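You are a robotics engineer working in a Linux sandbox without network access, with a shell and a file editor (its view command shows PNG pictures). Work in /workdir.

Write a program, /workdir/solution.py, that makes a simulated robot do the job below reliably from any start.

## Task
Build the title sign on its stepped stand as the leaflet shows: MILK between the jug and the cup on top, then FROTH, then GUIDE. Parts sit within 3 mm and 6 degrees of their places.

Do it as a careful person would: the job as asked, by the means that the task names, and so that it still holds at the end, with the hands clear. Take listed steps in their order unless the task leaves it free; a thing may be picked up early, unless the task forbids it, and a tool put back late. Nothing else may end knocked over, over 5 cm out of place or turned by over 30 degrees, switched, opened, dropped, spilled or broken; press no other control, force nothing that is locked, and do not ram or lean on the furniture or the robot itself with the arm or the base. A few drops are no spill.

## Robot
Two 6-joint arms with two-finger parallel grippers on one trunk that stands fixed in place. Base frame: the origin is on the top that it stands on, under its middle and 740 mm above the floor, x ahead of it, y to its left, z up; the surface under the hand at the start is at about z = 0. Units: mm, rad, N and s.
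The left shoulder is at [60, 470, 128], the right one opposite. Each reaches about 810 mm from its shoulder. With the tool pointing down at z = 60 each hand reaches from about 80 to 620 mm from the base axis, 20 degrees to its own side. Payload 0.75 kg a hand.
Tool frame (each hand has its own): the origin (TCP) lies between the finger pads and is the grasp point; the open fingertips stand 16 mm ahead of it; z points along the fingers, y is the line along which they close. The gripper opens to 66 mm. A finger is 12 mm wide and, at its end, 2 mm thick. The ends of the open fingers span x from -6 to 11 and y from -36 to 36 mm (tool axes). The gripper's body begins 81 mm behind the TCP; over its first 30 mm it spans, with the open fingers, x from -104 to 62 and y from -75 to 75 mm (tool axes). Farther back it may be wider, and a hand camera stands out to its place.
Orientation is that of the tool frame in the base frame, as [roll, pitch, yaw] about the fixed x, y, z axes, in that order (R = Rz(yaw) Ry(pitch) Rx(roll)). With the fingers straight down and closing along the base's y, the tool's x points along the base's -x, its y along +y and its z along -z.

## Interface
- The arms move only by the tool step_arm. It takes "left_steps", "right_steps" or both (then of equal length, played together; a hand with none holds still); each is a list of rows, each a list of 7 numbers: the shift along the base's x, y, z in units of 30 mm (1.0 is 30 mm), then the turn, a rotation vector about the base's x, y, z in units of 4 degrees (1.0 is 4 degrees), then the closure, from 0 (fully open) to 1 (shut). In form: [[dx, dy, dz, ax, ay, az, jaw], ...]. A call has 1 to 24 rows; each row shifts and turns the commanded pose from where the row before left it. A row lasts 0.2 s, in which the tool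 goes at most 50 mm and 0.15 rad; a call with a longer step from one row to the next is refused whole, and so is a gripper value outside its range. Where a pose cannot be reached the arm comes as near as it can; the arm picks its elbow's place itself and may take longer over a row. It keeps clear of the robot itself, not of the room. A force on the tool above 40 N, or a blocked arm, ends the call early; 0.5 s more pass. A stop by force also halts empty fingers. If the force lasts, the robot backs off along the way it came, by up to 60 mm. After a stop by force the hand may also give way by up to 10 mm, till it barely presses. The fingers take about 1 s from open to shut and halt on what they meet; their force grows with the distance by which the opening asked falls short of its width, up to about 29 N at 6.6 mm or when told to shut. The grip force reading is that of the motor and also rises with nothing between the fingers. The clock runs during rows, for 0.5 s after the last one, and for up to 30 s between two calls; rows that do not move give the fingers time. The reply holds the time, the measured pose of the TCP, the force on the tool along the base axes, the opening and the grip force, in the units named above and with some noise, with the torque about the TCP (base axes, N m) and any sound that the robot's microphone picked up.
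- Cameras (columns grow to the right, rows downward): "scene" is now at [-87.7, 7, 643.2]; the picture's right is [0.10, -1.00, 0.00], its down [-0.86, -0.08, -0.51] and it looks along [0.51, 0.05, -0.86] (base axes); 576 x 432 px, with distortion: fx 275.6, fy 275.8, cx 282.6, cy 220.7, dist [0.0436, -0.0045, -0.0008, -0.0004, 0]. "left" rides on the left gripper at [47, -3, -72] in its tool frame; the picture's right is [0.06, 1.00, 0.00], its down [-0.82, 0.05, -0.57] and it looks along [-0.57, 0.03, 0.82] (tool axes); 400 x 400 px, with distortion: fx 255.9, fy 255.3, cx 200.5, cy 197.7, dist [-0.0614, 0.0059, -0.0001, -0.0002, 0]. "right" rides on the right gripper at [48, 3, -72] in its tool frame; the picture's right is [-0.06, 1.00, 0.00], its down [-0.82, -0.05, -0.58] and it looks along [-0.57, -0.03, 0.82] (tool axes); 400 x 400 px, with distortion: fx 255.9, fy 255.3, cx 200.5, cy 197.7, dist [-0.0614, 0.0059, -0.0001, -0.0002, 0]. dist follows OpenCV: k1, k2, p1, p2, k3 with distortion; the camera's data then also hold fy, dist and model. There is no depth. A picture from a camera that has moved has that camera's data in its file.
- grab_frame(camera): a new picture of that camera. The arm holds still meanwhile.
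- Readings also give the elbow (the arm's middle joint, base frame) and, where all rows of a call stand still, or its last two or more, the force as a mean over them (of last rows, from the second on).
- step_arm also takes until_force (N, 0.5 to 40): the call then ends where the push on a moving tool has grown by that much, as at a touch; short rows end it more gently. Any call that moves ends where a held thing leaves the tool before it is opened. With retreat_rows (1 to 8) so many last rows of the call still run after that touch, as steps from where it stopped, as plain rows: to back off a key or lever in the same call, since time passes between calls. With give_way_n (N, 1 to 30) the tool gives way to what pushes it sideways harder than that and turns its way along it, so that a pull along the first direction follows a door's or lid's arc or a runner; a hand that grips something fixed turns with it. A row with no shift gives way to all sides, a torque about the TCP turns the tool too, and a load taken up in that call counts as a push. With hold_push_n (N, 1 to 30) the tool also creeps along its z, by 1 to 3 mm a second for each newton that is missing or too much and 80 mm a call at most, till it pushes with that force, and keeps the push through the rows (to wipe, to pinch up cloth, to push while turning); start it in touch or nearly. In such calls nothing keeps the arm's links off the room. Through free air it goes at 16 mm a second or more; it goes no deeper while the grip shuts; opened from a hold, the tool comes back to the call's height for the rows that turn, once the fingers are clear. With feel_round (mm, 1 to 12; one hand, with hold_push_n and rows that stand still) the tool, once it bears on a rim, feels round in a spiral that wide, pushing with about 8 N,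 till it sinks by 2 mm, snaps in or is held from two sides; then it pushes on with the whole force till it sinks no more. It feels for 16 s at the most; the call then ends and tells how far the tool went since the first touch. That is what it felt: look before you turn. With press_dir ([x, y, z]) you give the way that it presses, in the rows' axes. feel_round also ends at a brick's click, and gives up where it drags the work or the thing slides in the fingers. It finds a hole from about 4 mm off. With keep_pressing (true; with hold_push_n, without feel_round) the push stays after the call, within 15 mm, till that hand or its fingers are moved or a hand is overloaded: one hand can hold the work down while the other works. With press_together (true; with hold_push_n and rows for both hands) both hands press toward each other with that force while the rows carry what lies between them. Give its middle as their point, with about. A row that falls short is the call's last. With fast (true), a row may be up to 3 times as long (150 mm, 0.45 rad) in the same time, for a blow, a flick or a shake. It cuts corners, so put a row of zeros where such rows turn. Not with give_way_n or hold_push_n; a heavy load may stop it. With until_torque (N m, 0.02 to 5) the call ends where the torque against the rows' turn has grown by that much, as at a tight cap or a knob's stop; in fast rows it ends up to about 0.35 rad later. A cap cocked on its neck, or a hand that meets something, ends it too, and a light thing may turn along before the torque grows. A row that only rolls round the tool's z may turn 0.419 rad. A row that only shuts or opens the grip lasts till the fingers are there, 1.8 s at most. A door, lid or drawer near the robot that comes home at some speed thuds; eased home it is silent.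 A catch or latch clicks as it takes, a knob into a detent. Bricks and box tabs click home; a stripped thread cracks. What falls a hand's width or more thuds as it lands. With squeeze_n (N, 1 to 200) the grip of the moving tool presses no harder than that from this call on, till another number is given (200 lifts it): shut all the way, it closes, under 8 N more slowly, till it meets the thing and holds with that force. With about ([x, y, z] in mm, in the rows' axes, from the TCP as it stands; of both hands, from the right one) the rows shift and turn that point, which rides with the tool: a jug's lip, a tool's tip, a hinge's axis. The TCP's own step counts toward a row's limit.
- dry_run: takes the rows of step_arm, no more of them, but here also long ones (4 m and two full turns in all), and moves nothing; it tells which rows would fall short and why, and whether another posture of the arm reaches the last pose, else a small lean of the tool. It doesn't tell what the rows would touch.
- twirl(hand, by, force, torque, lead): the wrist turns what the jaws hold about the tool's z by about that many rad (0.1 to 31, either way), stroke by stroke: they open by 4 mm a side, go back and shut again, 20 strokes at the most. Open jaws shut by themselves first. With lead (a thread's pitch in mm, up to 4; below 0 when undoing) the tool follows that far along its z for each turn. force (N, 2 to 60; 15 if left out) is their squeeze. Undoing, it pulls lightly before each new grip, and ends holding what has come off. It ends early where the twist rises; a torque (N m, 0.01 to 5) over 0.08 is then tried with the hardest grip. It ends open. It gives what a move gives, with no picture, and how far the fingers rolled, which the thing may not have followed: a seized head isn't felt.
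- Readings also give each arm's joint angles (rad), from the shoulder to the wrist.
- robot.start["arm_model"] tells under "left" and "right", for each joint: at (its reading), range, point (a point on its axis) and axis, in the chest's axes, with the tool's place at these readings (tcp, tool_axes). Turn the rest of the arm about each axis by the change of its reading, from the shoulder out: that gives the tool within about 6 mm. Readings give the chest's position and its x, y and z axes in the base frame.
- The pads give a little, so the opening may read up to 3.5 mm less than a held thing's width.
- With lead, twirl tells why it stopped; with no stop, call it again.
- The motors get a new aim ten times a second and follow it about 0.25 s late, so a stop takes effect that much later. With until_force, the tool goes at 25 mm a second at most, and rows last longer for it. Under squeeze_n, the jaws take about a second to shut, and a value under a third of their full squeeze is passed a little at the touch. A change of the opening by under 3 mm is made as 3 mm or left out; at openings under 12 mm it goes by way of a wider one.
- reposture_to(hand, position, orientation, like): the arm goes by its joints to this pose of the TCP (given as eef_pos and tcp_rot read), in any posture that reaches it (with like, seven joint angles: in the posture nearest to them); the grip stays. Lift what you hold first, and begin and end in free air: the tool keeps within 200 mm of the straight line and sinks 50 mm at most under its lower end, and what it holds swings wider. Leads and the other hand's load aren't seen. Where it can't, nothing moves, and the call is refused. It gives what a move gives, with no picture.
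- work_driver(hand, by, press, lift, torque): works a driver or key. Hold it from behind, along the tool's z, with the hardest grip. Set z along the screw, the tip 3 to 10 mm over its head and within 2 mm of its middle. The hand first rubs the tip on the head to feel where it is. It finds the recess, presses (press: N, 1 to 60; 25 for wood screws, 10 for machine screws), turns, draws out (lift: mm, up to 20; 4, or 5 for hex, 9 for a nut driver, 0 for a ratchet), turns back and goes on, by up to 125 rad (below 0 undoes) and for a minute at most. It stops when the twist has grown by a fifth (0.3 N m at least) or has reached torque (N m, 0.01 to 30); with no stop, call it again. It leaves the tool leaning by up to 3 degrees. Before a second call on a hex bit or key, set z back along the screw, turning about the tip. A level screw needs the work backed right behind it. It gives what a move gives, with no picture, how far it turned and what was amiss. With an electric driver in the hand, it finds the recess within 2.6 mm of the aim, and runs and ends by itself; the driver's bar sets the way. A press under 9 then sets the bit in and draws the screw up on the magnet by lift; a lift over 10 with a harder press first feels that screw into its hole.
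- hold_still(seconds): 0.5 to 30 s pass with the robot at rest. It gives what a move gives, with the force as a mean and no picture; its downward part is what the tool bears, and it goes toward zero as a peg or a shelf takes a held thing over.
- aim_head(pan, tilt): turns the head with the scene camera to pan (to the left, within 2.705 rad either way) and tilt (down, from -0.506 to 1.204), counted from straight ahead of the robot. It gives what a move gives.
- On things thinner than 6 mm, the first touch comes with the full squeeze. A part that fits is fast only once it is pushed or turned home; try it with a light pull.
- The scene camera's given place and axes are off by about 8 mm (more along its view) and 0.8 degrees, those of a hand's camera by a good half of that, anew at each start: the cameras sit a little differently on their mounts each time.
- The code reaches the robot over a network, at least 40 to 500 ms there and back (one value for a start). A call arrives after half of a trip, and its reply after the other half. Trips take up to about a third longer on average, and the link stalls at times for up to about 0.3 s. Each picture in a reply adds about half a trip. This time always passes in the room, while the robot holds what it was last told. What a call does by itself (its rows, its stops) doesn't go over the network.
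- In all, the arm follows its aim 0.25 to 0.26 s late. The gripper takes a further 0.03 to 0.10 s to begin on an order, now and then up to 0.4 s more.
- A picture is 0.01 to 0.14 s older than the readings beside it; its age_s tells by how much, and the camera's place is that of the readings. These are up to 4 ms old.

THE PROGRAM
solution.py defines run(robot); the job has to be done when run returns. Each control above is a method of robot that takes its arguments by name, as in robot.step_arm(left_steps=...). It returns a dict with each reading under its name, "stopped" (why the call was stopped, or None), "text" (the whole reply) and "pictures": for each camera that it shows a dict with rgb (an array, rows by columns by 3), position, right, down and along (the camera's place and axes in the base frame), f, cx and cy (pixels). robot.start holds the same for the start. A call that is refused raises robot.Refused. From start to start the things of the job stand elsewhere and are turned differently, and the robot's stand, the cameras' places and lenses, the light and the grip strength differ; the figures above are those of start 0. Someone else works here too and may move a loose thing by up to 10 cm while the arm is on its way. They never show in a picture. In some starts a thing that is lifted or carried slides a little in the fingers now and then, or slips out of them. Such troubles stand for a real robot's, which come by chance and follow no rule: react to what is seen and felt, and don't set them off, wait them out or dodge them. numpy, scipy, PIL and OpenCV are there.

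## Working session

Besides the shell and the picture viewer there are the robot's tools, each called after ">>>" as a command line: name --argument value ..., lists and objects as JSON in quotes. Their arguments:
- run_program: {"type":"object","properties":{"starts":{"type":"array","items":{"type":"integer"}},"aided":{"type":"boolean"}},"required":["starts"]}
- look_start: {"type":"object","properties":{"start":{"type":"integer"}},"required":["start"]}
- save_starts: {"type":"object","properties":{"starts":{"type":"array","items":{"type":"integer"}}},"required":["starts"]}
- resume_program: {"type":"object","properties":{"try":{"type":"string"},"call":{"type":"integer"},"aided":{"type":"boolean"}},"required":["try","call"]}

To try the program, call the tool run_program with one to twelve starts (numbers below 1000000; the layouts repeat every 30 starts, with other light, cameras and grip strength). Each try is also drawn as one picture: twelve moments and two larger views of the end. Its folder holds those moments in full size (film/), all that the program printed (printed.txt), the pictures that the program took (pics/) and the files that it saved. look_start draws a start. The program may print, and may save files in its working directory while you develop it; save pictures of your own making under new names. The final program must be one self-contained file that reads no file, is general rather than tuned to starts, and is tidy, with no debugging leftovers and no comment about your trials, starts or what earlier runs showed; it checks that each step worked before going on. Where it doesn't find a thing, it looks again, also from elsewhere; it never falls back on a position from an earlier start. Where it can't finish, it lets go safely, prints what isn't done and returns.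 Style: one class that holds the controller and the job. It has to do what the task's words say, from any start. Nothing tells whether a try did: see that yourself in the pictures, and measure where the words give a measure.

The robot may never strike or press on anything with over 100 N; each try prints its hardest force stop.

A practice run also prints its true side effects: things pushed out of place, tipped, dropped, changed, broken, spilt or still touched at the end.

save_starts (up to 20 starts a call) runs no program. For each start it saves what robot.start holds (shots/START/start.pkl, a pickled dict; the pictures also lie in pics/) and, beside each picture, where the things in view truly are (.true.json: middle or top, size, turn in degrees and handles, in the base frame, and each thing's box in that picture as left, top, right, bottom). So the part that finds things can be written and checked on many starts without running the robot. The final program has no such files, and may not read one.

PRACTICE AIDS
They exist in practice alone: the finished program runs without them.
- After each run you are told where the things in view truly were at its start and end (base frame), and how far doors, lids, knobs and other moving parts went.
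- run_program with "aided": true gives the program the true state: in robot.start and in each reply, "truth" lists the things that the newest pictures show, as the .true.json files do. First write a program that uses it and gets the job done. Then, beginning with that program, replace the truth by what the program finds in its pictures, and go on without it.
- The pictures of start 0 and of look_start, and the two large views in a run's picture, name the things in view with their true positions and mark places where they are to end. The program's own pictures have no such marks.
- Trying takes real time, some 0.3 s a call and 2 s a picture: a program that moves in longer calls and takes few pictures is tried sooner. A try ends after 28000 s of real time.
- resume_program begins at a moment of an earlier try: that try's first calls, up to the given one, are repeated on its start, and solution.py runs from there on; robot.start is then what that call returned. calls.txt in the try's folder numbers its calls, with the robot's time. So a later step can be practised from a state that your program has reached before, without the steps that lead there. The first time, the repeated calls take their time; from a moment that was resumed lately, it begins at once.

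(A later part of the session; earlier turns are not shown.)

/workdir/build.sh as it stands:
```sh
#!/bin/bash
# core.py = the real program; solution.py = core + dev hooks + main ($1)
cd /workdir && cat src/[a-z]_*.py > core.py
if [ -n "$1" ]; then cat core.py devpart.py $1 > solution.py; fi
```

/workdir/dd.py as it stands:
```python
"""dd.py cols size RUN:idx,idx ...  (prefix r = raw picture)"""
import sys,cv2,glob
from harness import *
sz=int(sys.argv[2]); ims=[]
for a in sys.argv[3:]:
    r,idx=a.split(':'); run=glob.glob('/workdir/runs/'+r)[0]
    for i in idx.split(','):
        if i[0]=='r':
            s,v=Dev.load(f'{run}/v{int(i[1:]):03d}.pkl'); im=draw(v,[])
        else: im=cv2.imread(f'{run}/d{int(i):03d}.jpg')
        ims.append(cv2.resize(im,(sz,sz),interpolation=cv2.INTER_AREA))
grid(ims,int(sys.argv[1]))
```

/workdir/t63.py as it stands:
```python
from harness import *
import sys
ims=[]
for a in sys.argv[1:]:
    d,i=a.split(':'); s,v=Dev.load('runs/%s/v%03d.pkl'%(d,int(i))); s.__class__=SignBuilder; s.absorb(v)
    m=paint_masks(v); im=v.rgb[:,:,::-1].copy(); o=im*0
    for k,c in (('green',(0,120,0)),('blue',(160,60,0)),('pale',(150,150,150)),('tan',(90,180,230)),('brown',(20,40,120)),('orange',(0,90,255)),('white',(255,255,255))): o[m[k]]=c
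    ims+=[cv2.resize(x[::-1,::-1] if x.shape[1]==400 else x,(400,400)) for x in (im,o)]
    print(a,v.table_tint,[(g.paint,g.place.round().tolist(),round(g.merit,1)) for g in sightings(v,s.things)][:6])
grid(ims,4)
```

```bash
cd /workdir; cat src/j_handle.py src/k_job.py; cat devpart.py main_full.py
```

```text
    # ------------------------------------------------------------ handling

    def check(self, arm, thing):
        if not self.confirm(self.look(arm), thing):
            raise Setback('the %s is not where it was' % thing.kind)

    def lose(self, part, place):
        """Takes a part off the map, to be looked for near this place first."""
        self.take_off_map(part)
        self.mishap = True
        place = landing(place + 30 * UP, place * (1, 1, 0), self.things)
        self.hints += [Record(paint=paint, place=place, merit=2.0)
                       for paint, kinds in PAINTED.items() if part.kind in kinds]

    def offset(self, arm, pose):
        """The held part's pose, seen from the given one."""
        return inv(pose) @ self.tool(arm) @ arm.hold

    def draw_back(self, arm, way):
        """Moves the hand out: straight as far as the arm reaches, then up with a lean."""
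        poses = [frame(distance * way) @ self.tool(arm) for distance in (15, 30, 45)]
        poses = [pose for pose in poses if self.joints(arm, pose) is not None]
        if poses:
            self.glide(arm, poses)
        self.rise(arm, 45 - 15 * len(poses))

    def take(self, arm, part, grip):
        """Grips a part and lifts it clear."""
        def aim(distance):
            return frame(distance * approach(grip, part.pose)) @ part.pose @ grip.entry

        arm.grip, arm.opening = grip, grip.width + grip.play
        self.travel(arm, aim(45))
        for distance in (22, 18):
            if not self.confirm(self.look(arm), part):
                self.lose(part, middle(part))
                raise Setback('the %s is not where it was' % part.kind)
            self.settle(arm, aim(distance), 2, tries=2)
        if norm(self.settle(arm, aim(0), 1.2)) > 5:
            raise Setback('the fingers did not get down around the %s' % part.kind)
        self.set_jaws(arm, 0)
        if arm.width < THICK - 4 or abs(arm.width + 0.8 - grip.width) > 2.5 and not grip.rough:
            self.set_jaws(arm, grip.width + grip.play)
            self.loosen(part, 3, 5)
            raise Setback('the fingers did not close on the %s' % part.kind)
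        ideal = inv(grip.pose)
        arm.held, arm.hold = part, nudge(ideal, gap(inv(self.tool(arm)) @ part.pose, ideal) * (1, 0, 1, 0, 1, 0))
        if part.parent is not None:
            self.loosen(list(ancestry(part))[-1], 1, 0.5)
        self.take_off_map(part)
        arm.pressed, arm.unsure = False, grip.rough
        self.draw_back(arm, UP)
        self.look(arm)

    def release(self, arm, pose, doubt, parent=None):
        """Lets go of the part at this pose and draws back; returns a view of it."""
        part, arm.held = arm.held, None
        self.put_on_map(part, pose, *doubt, parent)
        self.set_jaws(arm, min(arm.width + 1 + OPEN_TO_LEAVE, FULL_OPENING))
        self.draw_back(arm, approach(arm.grip, pose))
        self.set_jaws(arm, max(50, arm.opening))
        if arm.unsure:
            self.lose(part, middle(part))
        return self.look(arm)

    def set_down(self, arm, pose):
        """Lowers the held part till it rests on the table, and lets go."""
        def aim(height):
            return shift(z=height) @ pose @ inv(arm.hold)

        def miss():
            return gap(self.tool(arm) @ arm.hold, pose)

        part = arm.held
        self.bad_spots.append(pose[:2, 3])
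        self.travel(arm, aim(35))
        self.look(arm)
        self.settle(arm, aim(20 if arm.unsure else 8), 2, arm.hold[:3, 3], 3)
        for height in (10, 3, -4, -10) if arm.unsure else (-6, -10):
            self.glide(arm, [aim(height)], 3, False)
            if miss()[2] > height + 3:
                break
        if miss()[2] > 5 and not arm.unsure:
            arm.unsure = True
            raise Setback('the %s does not come down on the table' % part.kind)
        view = self.release(arm, nudge(pose, miss() * (1, 1, 0, 0, 0, 1)), (2, 2))
        if not arm.unsure and not self.confirm(view, part):
            self.lose(part, middle(part))
            raise Setback('the %s did not stay as it was put down' % part.kind)
        self.bad_spots.pop()

    def put_aside(self):
        """Frees the hand of what it holds, on a bare spot of the table."""
        arm = self.holder
        if arm is None:
            return
        part, grip = arm.held, self.present_grip()
        # A rail held on its side is let go at a slant from which it falls flat.
        slants = [turn(x=48), turn(x=-48)] if is_rail(part) else [frame(axes=(self.tool(arm) @ arm.hold)[:3, :3])]
        slants = [shift(z=-apply(slant, part.shape.points)[:, 2].min()) @ slant for slant in slants]
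        for rests in (rests_of(part), slants):
            spots = self.free_spots(part, rests)[:900]
            costs = [cost + self.resting_cost(arm, grip, part, pose) for cost, pose in spots]
            if min(costs, default=np.inf) < np.inf:
                return self.set_down(arm, spots[np.argmin(costs)][1])
            arm.unsure = True
        raise Setback('no room to put the %s down' % part.kind)

    def bring_out(self, part):
        """Moves a part that is hard to get at, or lies awry, to the open table."""
        choices = product(self.arms, grips_for(part.kind) + rough_grips(part), [part], [part.pose])
        ways = self.ways(self.resting_cost, choices, None)[:40]
        if not ways:
            raise Setback('the %s cannot be reached' % part.kind)
        way = ways[7 * self.failures[part.kind] % len(ways)]
        self.failures[part.kind] += 1
        self.take(way.arm, part, way.grip)
        self.put_aside()

    def come_over(self, arm, aim, support):
        """Brings the held part over its support, looking first from above the whole stand."""
        lowest = apply(aim() @ arm.hold, arm.held.shape.low)[2]
        top = max(apply(thing.pose, thing.shape.high)[2] for thing in self.family(self.stand))
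        joints = self.joints(arm, aim())
        high = None if joints is None else self.raised(arm, joints, top + 15 - lowest)
        if high is not None and top > lowest:
            self.travel(arm, self.tool(arm, high))
            self.check(arm, self.stand)
        self.travel(arm, aim())
        self.check(arm, support)

    def insert_piece(self, arm, seat):
        """Dips a corner of the tab into the slot, slides it into the slot's corner and rights it."""
        rail, facing = self.placed[seat[0], None], arm.grip.facing

        def aim(x, y, height, tip=5):
            return (self.seat_poses(seat)[0] @ shift(facing * x, -y, height + TAB) @ tipped(facing, tip)
                    @ inv(arm.hold))

        def standing_out():
            return self.offset(arm, self.seat_poses(seat)[0])[2, 3]

        self.come_over(arm, lambda: aim(-1.5, -1.5, 22), rail)
        for attempt in range(4):
            self.glide(arm, [aim(-1.5, -1.5, 5)])
            self.check(arm, rail)
            self.settle(arm, aim(-1.5, -1.5, 4), 0.8, apply(arm.hold, (0, 0, -TAB)))
            self.glide(arm, [aim(-1.5, -1.5, -3), aim(2.5, 2.5, -4), aim(2, 2, -8, 3)], 3, False)
            for radius in (2, 4):
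                if standing_out() > TAB - 3:
                    self.glide(arm, [aim(x, y, -6, 3) for x, y in circle(radius)], 3, False)
            if standing_out() <= TAB - 3:
                self.glide(arm, [aim(0, 0, -TAB - 2, 0)], 3, False)
                if standing_out() > 1:
                    self.glide(arm, [aim(x, y, -TAB - 5, 0) for x, y in circle(1.5) + [(0, 0)]], 3, False)
                self.absorb(self.snap(arm))
                aside = norm(self.offset(arm, self.seat_poses(seat)[0])[:2, 3])
                if standing_out() < (5 if attempt else 2.5) and aside < 5:
                    return self.release(arm, self.seat_poses(seat)[0], IN_SLOT, rail)
            self.glide(arm, [shift(z=TAB + 6 - standing_out()) @ self.tool(arm)], 6)
        raise Setback('the %s does not go into its slot' % arm.held.kind)

    def seat_rail(self, arm, seat, goal):
        """Lowers the rail on to its pegs and rubs it round till both holes have dropped over them."""
        stand, way_round = self.stand, turn(z=180 * (goal[:3, 0] @ self.stand.pose[:3, 0] < 0))

        def aim(x, y, height, yaw=0.0, roll=4):
            return (self.seat_poses(seat)[0] @ shift(x, y, height) @ turn(x=roll * (seat[0] > 0), z=yaw)
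                    @ way_round @ inv(arm.hold))

        def heights():
            return apply(self.offset(arm, self.seat_poses(seat)[0]), [(-PEG_X, 0, 0), (PEG_X, 0, 0)])[:, 2]

        self.come_over(arm, lambda: aim(0, 0, 36), stand)
        for _ in range(4):
            self.glide(arm, [aim(0, 0, 19)])
            self.check(arm, stand)
            self.settle(arm, aim(0, 0, 18), 0.8, arm.hold[:3, 3])
            self.glide(arm, [aim(0, 0, 5)], 3, False)
            for radius in (1.5, 3, 4.5, 3, 1.5):
                if heights().mean() < 2.5:
                    break
                depth = heights().mean() - 7
                self.glide(arm, [aim(x, y, depth, 0.4 * (-1) ** i) for i, (x, y) in enumerate(circle(radius))],
                           3, False)
            self.glide(arm, [aim(0, 0, max(heights().mean() - 6, -3), roll=3)], 3, False)
            self.look(arm)
            if heights().max() < 6.5:
                return self.release(arm, self.seat_poses(seat)[0] @ way_round, ON_PEGS, stand)
            self.glide(arm, [shift(z=19 - heights().min()) @ self.tool(arm)], 6)
            self.look(arm)
        raise Setback('the rail does not go over its pegs')

    def judge(self, seat, views):
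        """The pose of a placed part that the views support best, its seat being given the benefit."""
        part = self.placed[seat]
        others = [thing for thing in self.things if thing is not part]
        copy, rail = make_thing(part.kind, part.pose), is_rail(part)
        goal = min(self.seat_poses(seat), key=lambda pose: apart(pose, part.pose)[1])

        def support(pose):
            results = [best_fit(view, copy, others, [pose], spread(pose, 1, 0.4 if rail else 2)) for view in views]
            return Record(pose=pose, evidence=sum(result[0] for result in results if np.isfinite(result[0])),
                          score=max(result[1] for result in results), seated=pose is goal)

        best = support(goal)
        best.evidence += 10 + 0.2 * abs(best.evidence)
        for view, height in product(views, (0, 4, 8, 12)):
            _, score, pose = best_fit(view, copy, others, [shift(z=height) @ goal],
                                      spread(goal, 2, (2, 1, 1) if rail else 3))
            if score > SEEN and norm(gap(pose, goal) / np.repeat((3, 6 * DEG), 3)) > 1:
                best = max(best, support(pose), key=lambda result: result.evidence)
        return best

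    # ------------------------------------------------------------ the job

    @property
    def holder(self):
        return next((arm for arm in self.arms if arm.held), None)

    def spare(self, seat):
        """The parts that could fill a seat; one that lies on the stand has to go first."""
        parts = [part for part in self.all_of(kind_for(seat)) if not among(part, self.placed.values())]
        return [part for part in parts if clearance(apply(part.pose, part.shape.points), [self.stand]) < 3] or parts

    def survey(self):
        self.head_survey()
        for arm in self.arms:
            self.calibrate(arm)
        self.find_pieces()

    def clear_round_stand(self):
        """Moves the loose pieces that the finished rows would hem in."""
        self.put_aside()
        for part in self.all_of(*GLYPHS):
            if part.parent is None and clearance(middle(part)[None], [self.stand]) < 50:
                self.bring_out(part)

    def fill(self, seat, patient):
        """Brings a part to a seat, by way of the table if the grip has to change.

        While patient, it leaves a piece that is hemmed in till others are out of the way.
        """
        kind = kind_for(seat)
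        for _ in range(5):
            if self.holder and (self.holder.unsure or self.holder.held.kind != kind):
                self.put_aside()
            if not self.holder and not self.spare(seat):
                self.find_rails() if seat[1] is None else self.find_pieces()
                if not self.spare(seat):
                    raise Setback('the %s cannot be found' % kind)
            move = self.plan(seat)
            if move is None:
                if self.holder:
                    self.put_aside()
                elif patient and not self.mishap:
                    return
                else:
                    self.bring_out(self.spare(seat)[0])
                continue
            arm, part, grip = move.start.arm, move.start.part, move.start.grip
            attempt = [(seat, arm.name, grip.facing), (seat, arm.name, id(grip.entry))]
            self.failures.update(attempt)
            if not arm.held:
                self.take(arm, part, grip)
            if move.final:
                view = self.seat_rail(arm, seat, move.goal) if seat[1] is None else self.insert_piece(arm, seat)
                self.placed[seat] = part
                return self.accept(seat, [view])
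            self.set_down(arm, move.goal)
            self.failures.subtract(attempt)
        raise Setback('no good grip on the %s' % kind)

    def accept(self, seat, views):
        """Keeps a part as placed only if the views show it in its seat."""
        part = self.placed[seat]
        verdict = self.judge(seat, views)
        if verdict.score < SEEN:
            self.lose(part, middle(part))
            raise Setback('the %s is not to be seen in its place' % part.kind)
        if not verdict.seated:
            del self.placed[seat]
            self.put_on_map(part, verdict.pose, (1, 1, 1), (1, 1, 1), part.parent)
            raise Setback('the %s does not sit right' % part.kind)

    def recover(self):
        """Draws the hands up and looks the table over again."""
        for arm in self.arms:
            self.rise(arm, 0 if arm.parked else 40)
        if self.holder:
            self.head_survey()
            self.holder.pressed = True
            self.look(self.holder)
        else:
            self.find_rails() if self.mishap else self.head_survey()

    def persist(self, step, *arguments, tries=6):
        """Runs a step, and again after each setback; tells whether it got done."""
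        for attempt in range(tries):
            try:
                if attempt:
                    self.recover()
                step(*arguments)
                return True
            except (Setback, self.robot.Refused) as setback:
                print('Setback:', setback)
        return False

    def review(self):
        """Looks at the sign from the front with both hands; a piece that isn't right counts as not placed."""
        self.head_survey()
        views = []
        for arm, x in product(self.arms, (70, 0)):
            views.append(self.look_at(apply(self.stand.pose, (-x * arm.side, 0, 95)), 210,
                                      heading(self.stand.pose) + 90 - 20 * arm.side, 42, [arm]))
        for seat in [seat for seat in self.placed if seat[1] is not None]:
            try:
                self.accept(seat, views)
            except Setback as setback:
                print('Setback:', setback)

    def build(self):
        if self.persist(self.survey):
            self.persist(self.clear_round_stand, tries=3)
            for round_ in range(3):
                before = len(self.placed)
                for seat in SEATS:
                    if seat not in self.placed and (seat[1] is None or (seat[0], None) in self.placed):
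                        self.persist(self.fill, seat, round_ == 0)
                progress = len(self.placed) > before
                self.persist(self.put_aside, tries=3)
                self.persist(self.review, tries=2)
                if len(self.placed) == len(SEATS) or round_ and not progress:
                    break
        self.persist(self.park, *self.arms, tries=3)
        undone = [kind_for(seat) for seat in SEATS if seat not in self.placed]
        print('Not in place: ' + ', '.join(undone) if undone else 'The sign is built.')

# ======================= development only
import os, json, pickle, time, io, sys, traceback
np.set_printoptions(precision=2,suppress=True,linewidth=220)
def draw(view,things,scale=2,blockers=None):
    im=cv2.resize(view.rgb[:,:,::-1].copy(),None,fx=scale,fy=scale,interpolation=cv2.INTER_CUBIC)
    if things:
        e=visible_edges(view,things,blockers or things)
        for p,o in zip(e.pixels,e.owner):
            cv2.circle(im,tuple(int(x) for x in np.round(((p+.5)*scale-.5)*4)),3,(255,0,255) if things[o].parent is view else (0,0,255),-1,cv2.LINE_AA,2)
    return np.ascontiguousarray(im[::-1,::-1]) if view.size[0]==400 else im
def grid(ims,cols,out='/workdir/tmp/a.png'):
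    ims=list(ims)
    while len(ims)%cols: ims.append(ims[0]*0)
    cv2.imwrite(out,np.vstack([np.hstack(ims[i:i+cols]) for i in range(0,len(ims),cols)]))
_gf=grips_for
def grips_for(k):
    gs=_gf(k)
    if not hasattr(gs[0],'key'):
        for i,g in enumerate(gs): g.key=(k,i)
    return gs
class P(pickle.Pickler):
    def persistent_id(s,o):
        if type(o) is Record:
            for k,v in SHAPES.items():
                if v is o: return ('shape',k)
            if hasattr(o,'facing'):
                if hasattr(o,'key') and o is grips_for(o.key[0])[o.key[1]]: return ('grip',)+o.key
class U(pickle.Unpickler):
    def persistent_load(s,p): return SHAPES[p[1]] if p[0]=='shape' else grips_for(p[1])[min(p[2],len(grips_for(p[1]))-1)]
def fmt(T): return '(%.0f %.0f %.0f y%.0f t%.0f)'%(*T[:3,3],heading(T),np.arccos(np.clip(T[2,2],-1,1))/DEG)
def g6(a,b): g=gap(inv(b)@a,np.eye(4)); return np.r_[g[:3],g[3:]/DEG].round(1)
class Link:
    def __init__(s,robot): s.r=robot; s.start=robot.start; s.Refused=robot.Refused; s.calls=0; s.time=0
    def __getattr__(s,name):
        def call(**k):
            s.calls+=1; r=getattr(s.r,name)(**k); s.time=r.get('time',s.time)
            if r.get('stopped'): LOG('STOP call',s.calls,r['stopped'][:150])
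            if name=='step_arm':
                for l in r['text'].split('\n'):
                    if not l.startswith(('left_','right_','chest','head','time','left joints allow','right joints allow')) and l.strip(): LOG('     TEXT',l[:250])
            return r
        return call
def LOG(*a):
    with open('log.txt','a') as f: print(*a,file=f)
class Dev(SignBuilder):
    n=0; pending=None
    def dump(s,name,*extra):
        d={k:v for k,v in s.__dict__.items() if k not in('robot','pending')}; d['clutter']=s.clutter.astype(np.uint16)
        keep=[(v,v.image,v.edge_maps) for v in list(extra)+[a.held.parent for a in s.arms if a.held and a.held.parent] if hasattr(v,'image')]
        for v,_,_ in keep: v.image=v.edge_maps=None
        with open(name+'.pkl','wb') as f: P(f).dump((d,extra))
        for v,a,b in keep: v.image=a; v.edge_maps=b
    @classmethod
    def load(c,path,robot=None):
        s=c.__new__(c); d,extra=U(open(path,'rb')).load(); s.__dict__.update(d); s.robot=robot; s.clutter=s.clutter.astype(float)
        for v in extra:
            if hasattr(v,'rgb'):
                v.image=v.rgb.astype(np.float32)
                if not hasattr(v,'table_tint'): learn_table_tint(Record(tally=0),v)
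        for b in s.arms+[s.head]: b.tally=getattr(b,'tally',0)
        s.mishap=getattr(s,'mishap',False); s.bad_spots=getattr(s,'bad_spots',[])
        for a in s.arms: a.trim=getattr(a,'trim',np.zeros(6)); a.pressed=getattr(a,'pressed',False); a.unsure=getattr(a,'unsure',False); a.strayed=getattr(a,'strayed',False)
        return (s,*extra)
    def save(s,view,name=''):
        im=draw(view,s.things+view.riders); cv2.putText(im,'%d %s'%(view.n,name),(5,24),0,.8,(0,255,255),2)
        cv2.imwrite('d%03d.jpg'%view.n,im,[1,85])
    def snap(s,arm):
        v=super().snap(arm); v.n=s.n; s.n+=1; s.dump('v%03d'%v.n,v); return v
    def absorb(s,v):
        first=not hasattr(v,'p0')
        if not hasattr(v,'n'): v.n=s.n; s.n+=1; s.dump('v%03d'%v.n,v)
        if first: v.p0=v.pose
        super().absorb(v); th=s.showing(v); name=[f.name for f in traceback.extract_stack() if f.name not in('absorb','look','look_at','head_view')][-1]
        if th:
            sc,c=agreement(v,th,s.things+v.riders)
            if first or v.arm: LOG('  view',v.n,v.arm.name[0] if v.arm else 'h',name,'c%d t%.0f'%(s.robot.calls,s.robot.time),'sc %.2f'%(sc@c/c.sum()),g6(v.pose,v.p0),'low:',*['%s %.2f/%d'%(t.kind,a,b) for t,a,b in zip(th,sc,c) if a<.5 and b>25])
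        v.name=name; s.save(v,name)
    def track_held(s,v):
        h=v.arm.hold; sc=super().track_held(v); LOG('     held %.2f'%sc,g6(v.arm.hold,h)); s.save(v,getattr(v,'name','')); return sc
    def confirm(s,v,t):
        F=s.family(s.stand) if among(s.stand,ancestry(t)) and t.kind not in GLYPHS else [t]; a=s.score(v,*F); r=super().confirm(v,t); LOG('     confirm',t.kind,'%.2f -> %.2f'%(a,s.score(v,*F)),'own %.2f'%s.score(v,t)); s.save(v,'confirm '+t.kind); return r
    def identify(s,v,g):
        r=super().identify(v,g); LOG('     identify',*['%s %.0f %.2f %s%s;'%(m.kind,m.evidence,m.score,fmt(m.pose),'F'*m.free) for m in r[:3]]); return r
    def inspect(s,lead):
        LOG(' inspect',lead.paint,lead.place.round(),'%.1f'%lead.merit); return super().inspect(lead)
    def put_on_map(s,t,pose,*a,**k):
        if t.state is None: LOG('     + %s %s'%(t.kind,fmt(pose)))
        return super().put_on_map(t,pose,*a,**k)
    def o6(s,arm,pose): g=gap(s.offset(arm,pose),np.eye(4)); return np.r_[g[:3],g[3:]/DEG].round(1)
    goal=seat=None
    def plan(s,seat):
        t0=time.process_time(); s.dump('plan%03d'%s.n); m=super().plan(seat); s.seat=seat
        if m is None: return LOG('PRINT Setback: noplan',kind_for(seat))
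        g=m.start.grip
        LOG('PLAN c%d t%.0f'%(s.robot.calls,s.robot.time),seat,kind_for(seat),m.start.arm.name,'final' if m.final else 'spot '+fmt(m.goal),'cost %.1f f%d lean %.0f at'%(m.cost,g.facing,np.arccos(-g.entry[2,2])/DEG),apply(g.pose,FINGERTIP).round(),'cpu %.1f'%(time.process_time()-t0)); s.seat=seat; return m
    def settle(s,arm,pose,*a,**k):
        c=s.robot.calls; m=super().settle(arm,pose,*a,**k); LOG('     settle',m.round(1),s.robot.calls-c); return m
    def glide(s,arm,poses,pace=12.,free=True):
        super().glide(arm,poses,pace,free)
        if not free and arm.held:
            G=min(s.seat_poses(s.seat),key=lambda p:apart(p,s.tool(arm)@arm.hold)[1]) if s.goal is None else s.goal
            a=gap(inv(G)@poses[-1]@arm.hold,np.eye(4)); LOG('     press%d'%len(poses),a[:3].round(1),'->',s.o6(arm,G))
    def set_jaws(s,arm,o):
        super().set_jaws(arm,o)
        if o==0: LOG('     shut',arm.width)
    def set_down(s,arm,pose):
        s.goal=pose
        try: super().set_down(arm,pose)
        finally: s.goal=None
    def judge(s,seat,views):
        r=super().judge(seat,views); G=min(s.seat_poses(seat),key=lambda p:apart(p,r.pose)[1])
        if len(views)==1 or not r.seated or r.score<.6: LOG('     misfit',kind_for(seat),'%.2f'%r.score,g6(r.pose,G),not r.seated)
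        return r
    def take(s,arm,part,g):
        LOG('     take',part.kind,arm.name,fmt(part.pose),'w%.0f cost %.1f'%(g.width,g.cost),'ROUGH'*g.rough); return super().take(arm,part,g)
def print(*a,_p=print,**k):
    if 'file' not in k: LOG('PRINT',*a)
    if 'file' in k or not str(a[0]).startswith(('Setback','While')): _p(*a,**k)
def run(robot):
    s=Dev(Link(robot))
    try: s.build()
    except Exception: print(traceback.format_exc()[-900:])
    s.dump('end'); print('t',s.robot.time,'calls',s.robot.calls,'views',s.n,'cpu %.0f'%time.process_time())
```

```bash
cd /workdir; ./build.sh main_full.py; grep -n "inspect\|identify\|PRINT" runs/028_start123/log.txt | head -70; echo; grep -n "inspect\|PRINT\|cup" runs/028_start121/log.txt | cut -c1-200| tail -50; python t63.py 028_start123:12 028_start121:105
```

```text
32: inspect orange [ 292. -229.   20.] 2.8
33:  view 12 r inspect c33 t94 sc 0.85 [-0.6  0.3 -0.3  0.1  0.   0.1] low:
34:     identify
35: inspect orange [ 547. -359.   17.] 2.9
36:  view 13 r inspect c35 t99 sc 0.69 [ 0.1  0.   0.3 -0.1 -0.1 -0. ] low:
37:     identify jug 46 0.77 (529 -350 11 y115 t0); jug 12 0.48 (528 -350 11 y125 t0); cup 9 0.46 (529 -350 11 y112 t0);
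38:  view 14 r inspect c37 t108 sc 0.81 [-0.4  0.1 -0.   0.1  0.   0. ] low:
39:     identify jug 80 0.80 (529 -349 11 y114 t0); jug -1 0.39 (528 -350 11 y125 t0); cup -10 0.30 (525 -330 34 y71 t180);
42: inspect orange [275.  14.  26.] 2.2
43:  view 15 r inspect c39 t120 sc 0.86 [-0.4  0.1 -0.2  0.   0.1  0. ] low:
44:     identify
45: inspect orange [277. -25.  26.] 2.2
46:  view 16 r inspect c41 t122 sc 0.86 [ 0.1  0.2  0.   0.1 -0.  -0.1] low:
47:     identify
48: inspect orange [279. -68.  25.] 2.2
49:  view 17 r inspect c43 t124 sc 0.86 [ 0.3  0.1 -0.   0.   0.  -0.1] low:
50:     identify
51: inspect orange [273.  56.  26.] 2.2
52:  view 18 r inspect c45 t128 sc 0.89 [ 0.4  0.2 -0.1  0.  -0.1 -0. ] low:
53:     identify
54: inspect orange [ 283. -148.   25.] 2.2
55:  view 19 r inspect c47 t131 sc 0.85 [ 0.3 -0.3 -0.2  0.1  0.1  0.1] low:
56:     identify
57: inspect orange [ 281. -107.   25.] 2.2
58:  view 20 r inspect c49 t134 sc 0.84 [-0.   0.2  0.1  0.1  0.1  0.1] low:
59:     identify
60: inspect white [ 372. -304.   36.] 2.0
61:  view 21 r inspect c51 t138 sc 0.76 [ 0.1 -0.  -0.1 -0.   0.   0. ] low:
62:     identify R 5 0.43 (390 -250 17 y82 t95); R 2 0.40 (390 -232 17 y-94 t93); R 1 0.36 (401 -277 6 y-0 t90);
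63:  view 22 r inspect c53 t144 sc 0.80 [-0.4 -0.1 -0.2  0.   0.1  0.1] low:
64:     identify R 6 0.44 (402 -253 46 y101 t180); R 5 0.44 (403 -248 17 y-98 t93); R 3 0.42 (402 -257 11 y91 t0);
65:  view 23 r inspect c55 t152 sc 0.79 [ 0.1 -0.1  0.1  0.1  0.   0. ] low:
66:     identify R 2 0.40 (407 -343 6 y80 t90); R 0 0.30 (457 -343 6 y-80 t90); R -1 0.36 (447 -302 17 y-81 t93);
67: inspect white [450. 214.  31.] 1.7
68:  view 24 l inspect c58 t164 sc 0.76 [ 0.2 -0.1  0.2  0.  -0.1 -0. ] low:
69:     identify R 9 0.50 (431 239 46 y153 t180); R 4 0.43 (431 239 46 y-27 t180); R 1 0.38 (430 239 11 y153 t0);
70:  view 25 l inspect c60 t170 sc 0.71 [-0.2 -0.1  0.4 -0.   0.   0. ] low:
71:     identify
72:  view 26 l inspect c62 t176 sc 0.79 [ 0.5  0.1 -0.   0.  -0.  -0.1] low:
73:     identify R 3 0.42 (447 224 6 y-121 t90); R -0 0.30 (436 246 11 y-120 t0); R -2 0.28 (453 244 6 y80 t90);
74: inspect white [ 359. -395.   21.] 2.0
75:  view 27 r inspect c65 t186 sc 0.78 [-0. -0. -0. -0.  0.  0.] low:
76:     identify R 1 0.39 (379 -310 17 y85 t95); R -0 0.38 (376 -347 17 y-96 t95); R -1 0.18 (406 -290 6 y160 t90);
77: inspect white [ 415. -337.   39.] 2.0
78:  view 28 r inspect c67 t191 sc 0.82 [ 0.  -0.   0.  -0.  -0.  -0.1] low:
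79:     identify
80: inspect white [257. -69.  22.] 1.5
81:  view 29 r inspect c69 t196 sc 0.83 [ 0.2 -0.4  0.6  0.3  0.1  0.1] low:
82:     identify
83: inspect white [ 159. -104.   23.] 2.0
84:  view 30 r inspect c71 t199 sc 0.92 [ 0.1 -0.3 -0.2 -0.1  0.1 -0. ] low:
85:     identify R -6 0.00 (205 -206 6 y60 t90); R -7 0.00 (164 -202 6 y110 t90); R -8 0.00 (163 -198 6 y100 t90);
86: inspect white [213. -18.  20.] 2.0
87:  view 31 r inspect c73 t203 sc 0.93 [ 0.3  0.1 -0.3  0.   0.  -0.1] low:
88:     identify R -8 0.18 (277 -99 6 y-70 t90); R -14 0.15 (277 -97 6 y109 t90); R -18 0.19 (285 -71 17 y19 t95);
89: inspect white [ 204. -174.   24.] 2.0
90:  view 32 r inspect c75 t207 sc 0.84 [-0.1 -0.1  0.1 -0.   0.1  0. ] low:
91:     identify
335: inspect orange [ 292. -229.   20.] 2.8
336:  view 108 r inspect c324 t686 sc 0.80 [ 0.1 -0.1 -0.3  0.  -0.   0. ] low:
337:     identify
338: inspect orange [389.   2.  85.] 2.2
339:  view 109 r inspect c326 t690 sc 0.81 [ 0.3  0.   0.  -0.1  0.  -0. ] low:
340:     identify
341: inspect orange [389.  43.  85.] 2.2
342:  view 110 r inspect c328 t693 sc 0.83 [ 0.1  0.2 -0.1 -0.2 -0.1 -0.1] low:
343:     identify
344: inspect orange [389.  84.  85.] 2.2
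345:  view 111 r inspect c330 t696 sc 0.81 [-0.1 -0.2 -0.1 -0.   0.  -0.1] low:
346:     identify

681:  view 271 r inspect c731 t1583 sc 0.75 [ 0.1  0.1  0.   0.   0.  -0. ] low:
682:     identify cup 14 0.55 (432 -19 75 y-81 t45)F; cup 14 0.54 (428 -6 80 y-82 t44)F; cup 13 0.54 (433 -20 74 y-74 t48)F;
683:  view 272 r inspect c733 t1594 sc 0.73 [-0.1 -0.6  0.2  0.   0.  -0.3] low: rail6 0.50/140
685:  view 273 r inspect c735 t1601 sc 0.81 [ 0.  -0.2  0.1 -0.1  0.   0.1] low:
686:     identify cup 24 0.52 (411 -10 100 y-94 t134)F; cup 20 0.59 (431 -24 76 y85 t41)F; cup 20 0.58 (433 -21 74 y-91 t41)F;
687: inspect orange [445. -52. 127.] 2.2
688:  view 274 r inspect c737 t1618 sc 0.77 [ 0.1 -0.  -0.2 -0.1  0.  -0. ] low:
690: inspect orange [233. 613.  17.] 2.7
691:     identify cup 7 0.44 (244 611 0 y-119 t36)F; cup 4 0.42 (239 610 2 y-150 t23)F; cup 4 0.42 (230 620 -0 y-140 t32)F;
692:     identify cup 5 0.43 (230 617 -1 y94 t16)F; cup 4 0.41 (241 613 -0 y-120 t29)F; cup 2 0.40 (229 614 -2 y-81 t23)F;
693:     identify cup 2 0.39 (237 617 -3 y35 t16)F; cup 1 0.39 (239 605 2 y-167 t35)F; cup 1 0.39 (234 620 8 y175 t31)F;
699:PRINT Setback: the cup cannot be found
1018: inspect orange [ 198. -105.   22.] 2.8
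1019:  view 383 r inspect c1083 t2243 sc 0.72 [ 0.   0.1 -0.1  0.   0.  -0.1] low:
1021: inspect orange [ 461. -197.  132.] 2.3
1022:  view 384 r inspect c1085 t2247 sc 0.76 [ 0.1 -0.  -0.2 -0.  -0.   0. ] low:
1024: inspect orange [232. 611.  17.] 2.8
1025:     identify cup 4 0.42 (230 618 2 y-131 t29)F; cup 3 0.41 (243 609 2 y-133 t32)F; cup 1 0.39 (231 619 -2 y-143 t20)F;
1026:     identify cup 3 0.41 (242 613 -1 y-117 t30)F; cup 0 0.38 (230 615 -6 y-81 t23)F; cup -0 0.38 (234 609 1 y40 t10)F;
1027:     identify cup 2 0.39 (238 617 -5 y34 t16)F; cup 1 0.39 (245 606 -3 y-141 t26)F; cup -0 0.38 (234 618 -1 y-158 t25)F;
1038:PRINT Setback: the cup cannot be found
1045: inspect orange [ 198. -105.   22.] 2.7
1046:  view 407 r inspect c1141 t2403 sc 0.71 [ 0.1  0.1 -0.1 -0.   0.1 -0. ] low:
1048: inspect orange [ 461. -197.  132.] 2.3
1049:  view 408 r inspect c1143 t2408 sc 0.76 [ 0.2 -0.1  0.  -0.1 -0.   0.1] low:
1051: inspect orange [233. 611.  17.] 2.8
1052:     identify cup 3 0.41 (234 617 -4 y78 t14)F; cup 2 0.40 (245 610 2 y-122 t35)F; cup 1 0.39 (231 618 -3 y-124 t26)F;
1053:     identify cup 3 0.41 (227 621 -3 y-87 t40)F; cup 0 0.38 (227 617 -0 y-82 t38)F; cup -0 0.38 (244 626 -10 y-89 t41)F;
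1054:     identify cup 4 0.42 (235 620 5 y174 t29)F; cup 2 0.40 (235 618 -0 y-160 t25)F; cup 0 0.39 (240 604 -2 y-175 t33)F;
1065:PRINT Setback: the cup cannot be found
1072: inspect orange [ 198. -106.   22.] 2.8
1073:  view 431 r inspect c1198 t2554 sc 0.72 [ 0.1  0.  -0.1  0.   0.   0. ] low:
1075: inspect orange [ 461. -197.  132.] 2.3
1076:  view 432 r inspect c1200 t2559 sc 0.76 [ 0.3 -0.1 -0.1 -0.  -0.  -0.1] low:
1077:     identify cup 9 0.49 (482 -214 115 y80 t31)F; cup 8 0.48 (481 -205 116 y-80 t35)F; cup 8 0.45 (448 -210 154 y93 t154)F;
1078:  view 433 r inspect c1202 t2571 sc 0.72 [-0.1  0.4 -0.5 -0.1 -0.1  0. ] low:
1080:  view 434 r inspect c1204 t2577 sc 0.78 [ 0.1 -0.4  0.3 -0.1 -0.   0. ] low:
1082:     + cup (462 -207 113 y88 t171)
1087:PRINT Setback: noplan cup
1088:PRINT Setback: the cup cannot be reached
1092:PRINT Setback: noplan cup
1093:PRINT Setback: the cup cannot be reached
1097:PRINT Setback: noplan cup
1098:PRINT Setback: the cup cannot be reached
1102:PRINT Setback: noplan cup
1103:PRINT Setback: the cup cannot be reached
1109:  view 452 r review c1243 t2656 sc 0.76 [ 0.1  0.   0.1 -0.  -0.  -0.1] low: cup 0.50/69
1110:  view 453 r review c1245 t2658 sc 0.76 [-0.1 -0.1  0.2 -0.  -0.  -0. ] low: cup 0.48/87
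1111:PRINT Not in place: cup
1112:PRINT t 2666.6 calls 1246 views 454 cpu 694
028_start123:12 [-0.15 -0.11] [('white', [371.0, -310.0, 40.0], np.float64(2.0)), ('white', [412.0, -344.0, 38.0], np.float64(1.5))]
028_start121:105 [-0.14 -0.15] [('white', [313.0, 145.0, 33.0], np.float64(2.0))]
```

View /workdir/tmp/a.png

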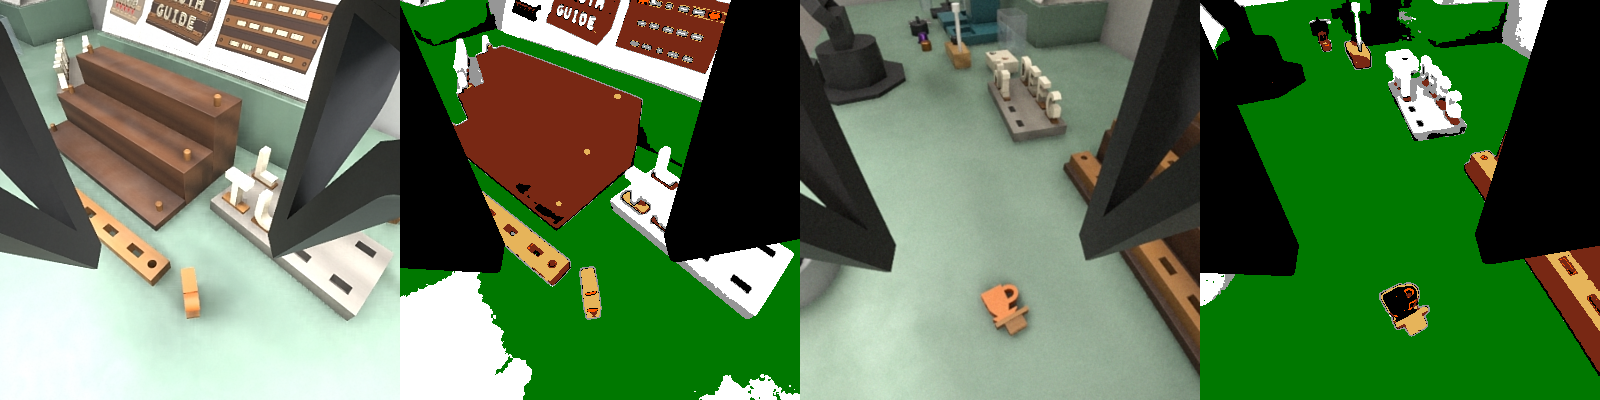

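```bash
cd /workdir; sed -n 1,31p runs/028_start123/log.txt | cut -c1-170; grep -n "+ R\|inspect white" runs/028_start123/log.txt | sed -n 1,40p; python dd.py 4 400 028_start123:6,7,8,9,10,11,21,22
```

```text
     + stand (403 5 -0 y-91 t0)
     + leaflet (541 10 3 y-92 t0)
     + rail6 (295 -52 0 y-88 t0)
     + rail5 (156 171 0 y-92 t0)
     + rail5 (124 -220 -0 y-47 t0)
     + rack (438 -273 -0 y-96 t0)
     + rack (506 288 -0 y-120 t0)
  view 1 h head_survey c6 t18 sc 0.84 [-5.4  5.8 -4.1 -0.1  0.1  0.2] low:
  view 2 h head_survey c8 t22 sc 0.85 [ 0.2  0.5 -1.2  0.   0.1 -0.1] low:
  view 3 l calibrate c11 t30 sc 0.75 [ 8.1  4.7  1.5  1.  -0.6  1.6] low: rack 0.48/115
  view 4 l calibrate c13 t35 sc 0.77 [-0.2 -0.3  0.   0.2 -0.  -0.1] low:
  view 5 r calibrate c17 t48 sc 0.83 [ 0.8  2.7  1.1 -0.1 -1.5  3. ] low:
  view 6 r calibrate c19 t53 sc 0.77 [ 0.5  0.1 -0.   0.1 -0.   0. ] low:
  view 7 r find_pieces c21 t60 sc 0.64 [ 0.  -0.5  0.6  0.  -0.1 -0.1] low:
     + L (464 -201 20 y-96 t0)
     + M (459 -247 20 y-96 t0)
     + O (455 -293 20 y-96 t0)
     + T (409 -195 20 y-96 t0)
     + U (404 -241 20 y-96 t0)
  view 8 l find_pieces c24 t72 sc 0.44 [-0.5 -0.7  1.8  0.1 -0.1 -0.2] low: rack 0.43/453
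     + D (551 341 20 y-120 t0)
     + E (528 301 20 y-120 t0)
     + F (505 261 20 y-120 t0)
     + G (482 222 20 y-120 t0)
     + H (502 369 20 y-120 t0)
     + I (479 329 20 y-120 t0)
     + I (457 289 20 y-120 t0)
     + K (434 249 20 y-120 t0)
  view 9 h head_survey c27 t81 sc 0.82 [-0.3 -0.  -0.   0.   0.  -0. ] low:
  view 10 h head_survey c29 t84 sc 0.83 [-0.9 -0.5 -0.1 -0.   0.1  0. ] low:
  view 11 h head_survey c31 t88 sc 0.84 [-0.5 -0.1 -0.1  0.   0.1 -0. ] low:
60: inspect white [ 372. -304.   36.] 2.0
67: inspect white [450. 214.  31.] 1.7
74: inspect white [ 359. -395.   21.] 2.0
77: inspect white [ 415. -337.   39.] 2.0
80: inspect white [257. -69.  22.] 1.5
83: inspect white [ 159. -104.   23.] 2.0
86: inspect white [213. -18.  20.] 2.0
89: inspect white [ 204. -174.   24.] 2.0
371: inspect white [223. -29.  23.] 2.0
374: inspect white [ 327. -178.   23.] 2.0
377: inspect white [444. 220.  33.] 2.0
384: inspect white [ 339. -218.   21.] 2.0
435: inspect white [416. 257.  36.] 2.0
438: inspect white [ 371. -303.   36.] 2.0
441: inspect white [ 246. -219.   22.] 2.0
444: inspect white [445. 211.  35.] 1.6
495: inspect white [269. -72.  23.] 2.0
498: inspect white [221. -36.  21.] 2.0
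501: inspect white [ 271. -109.   24.] 2.0
504: inspect white [422. 241.  34.] 2.0
559: inspect white [416. 258.  36.] 2.0
562: inspect white [ 372. -301.   36.] 2.0
565: inspect white [219.  44.  21.] 1.7
568: inspect white [125.  14.  23.] 2.0
619: inspect white [264. -46.  24.] 2.0
622: inspect white [196.   6.  21.] 2.0
625: inspect white [ 453. -217.   32.] 2.0
628: inspect white [428. 241.  32.] 2.0
683: inspect white [422. 242.  32.] 2.0
690: inspect white [426. 280.  41.] 2.0
693: inspect white [420. -39.  69.] 1.9
696: inspect white [ 371. -319.   40.] 2.0
773: inspect white [255. -29.  23.] 2.0
776: inspect white [197.   7.  21.] 2.0
779: inspect white [423. 242.  35.] 2.0
786: inspect white [425. 278.  41.] 2.0
789: inspect white [114.  -1.  22.] 2.0
836: inspect white [255. -30.  23.] 2.0
839: inspect white [194.  14.  21.] 2.0
842: inspect white [430. 249.  31.] 2.0
```

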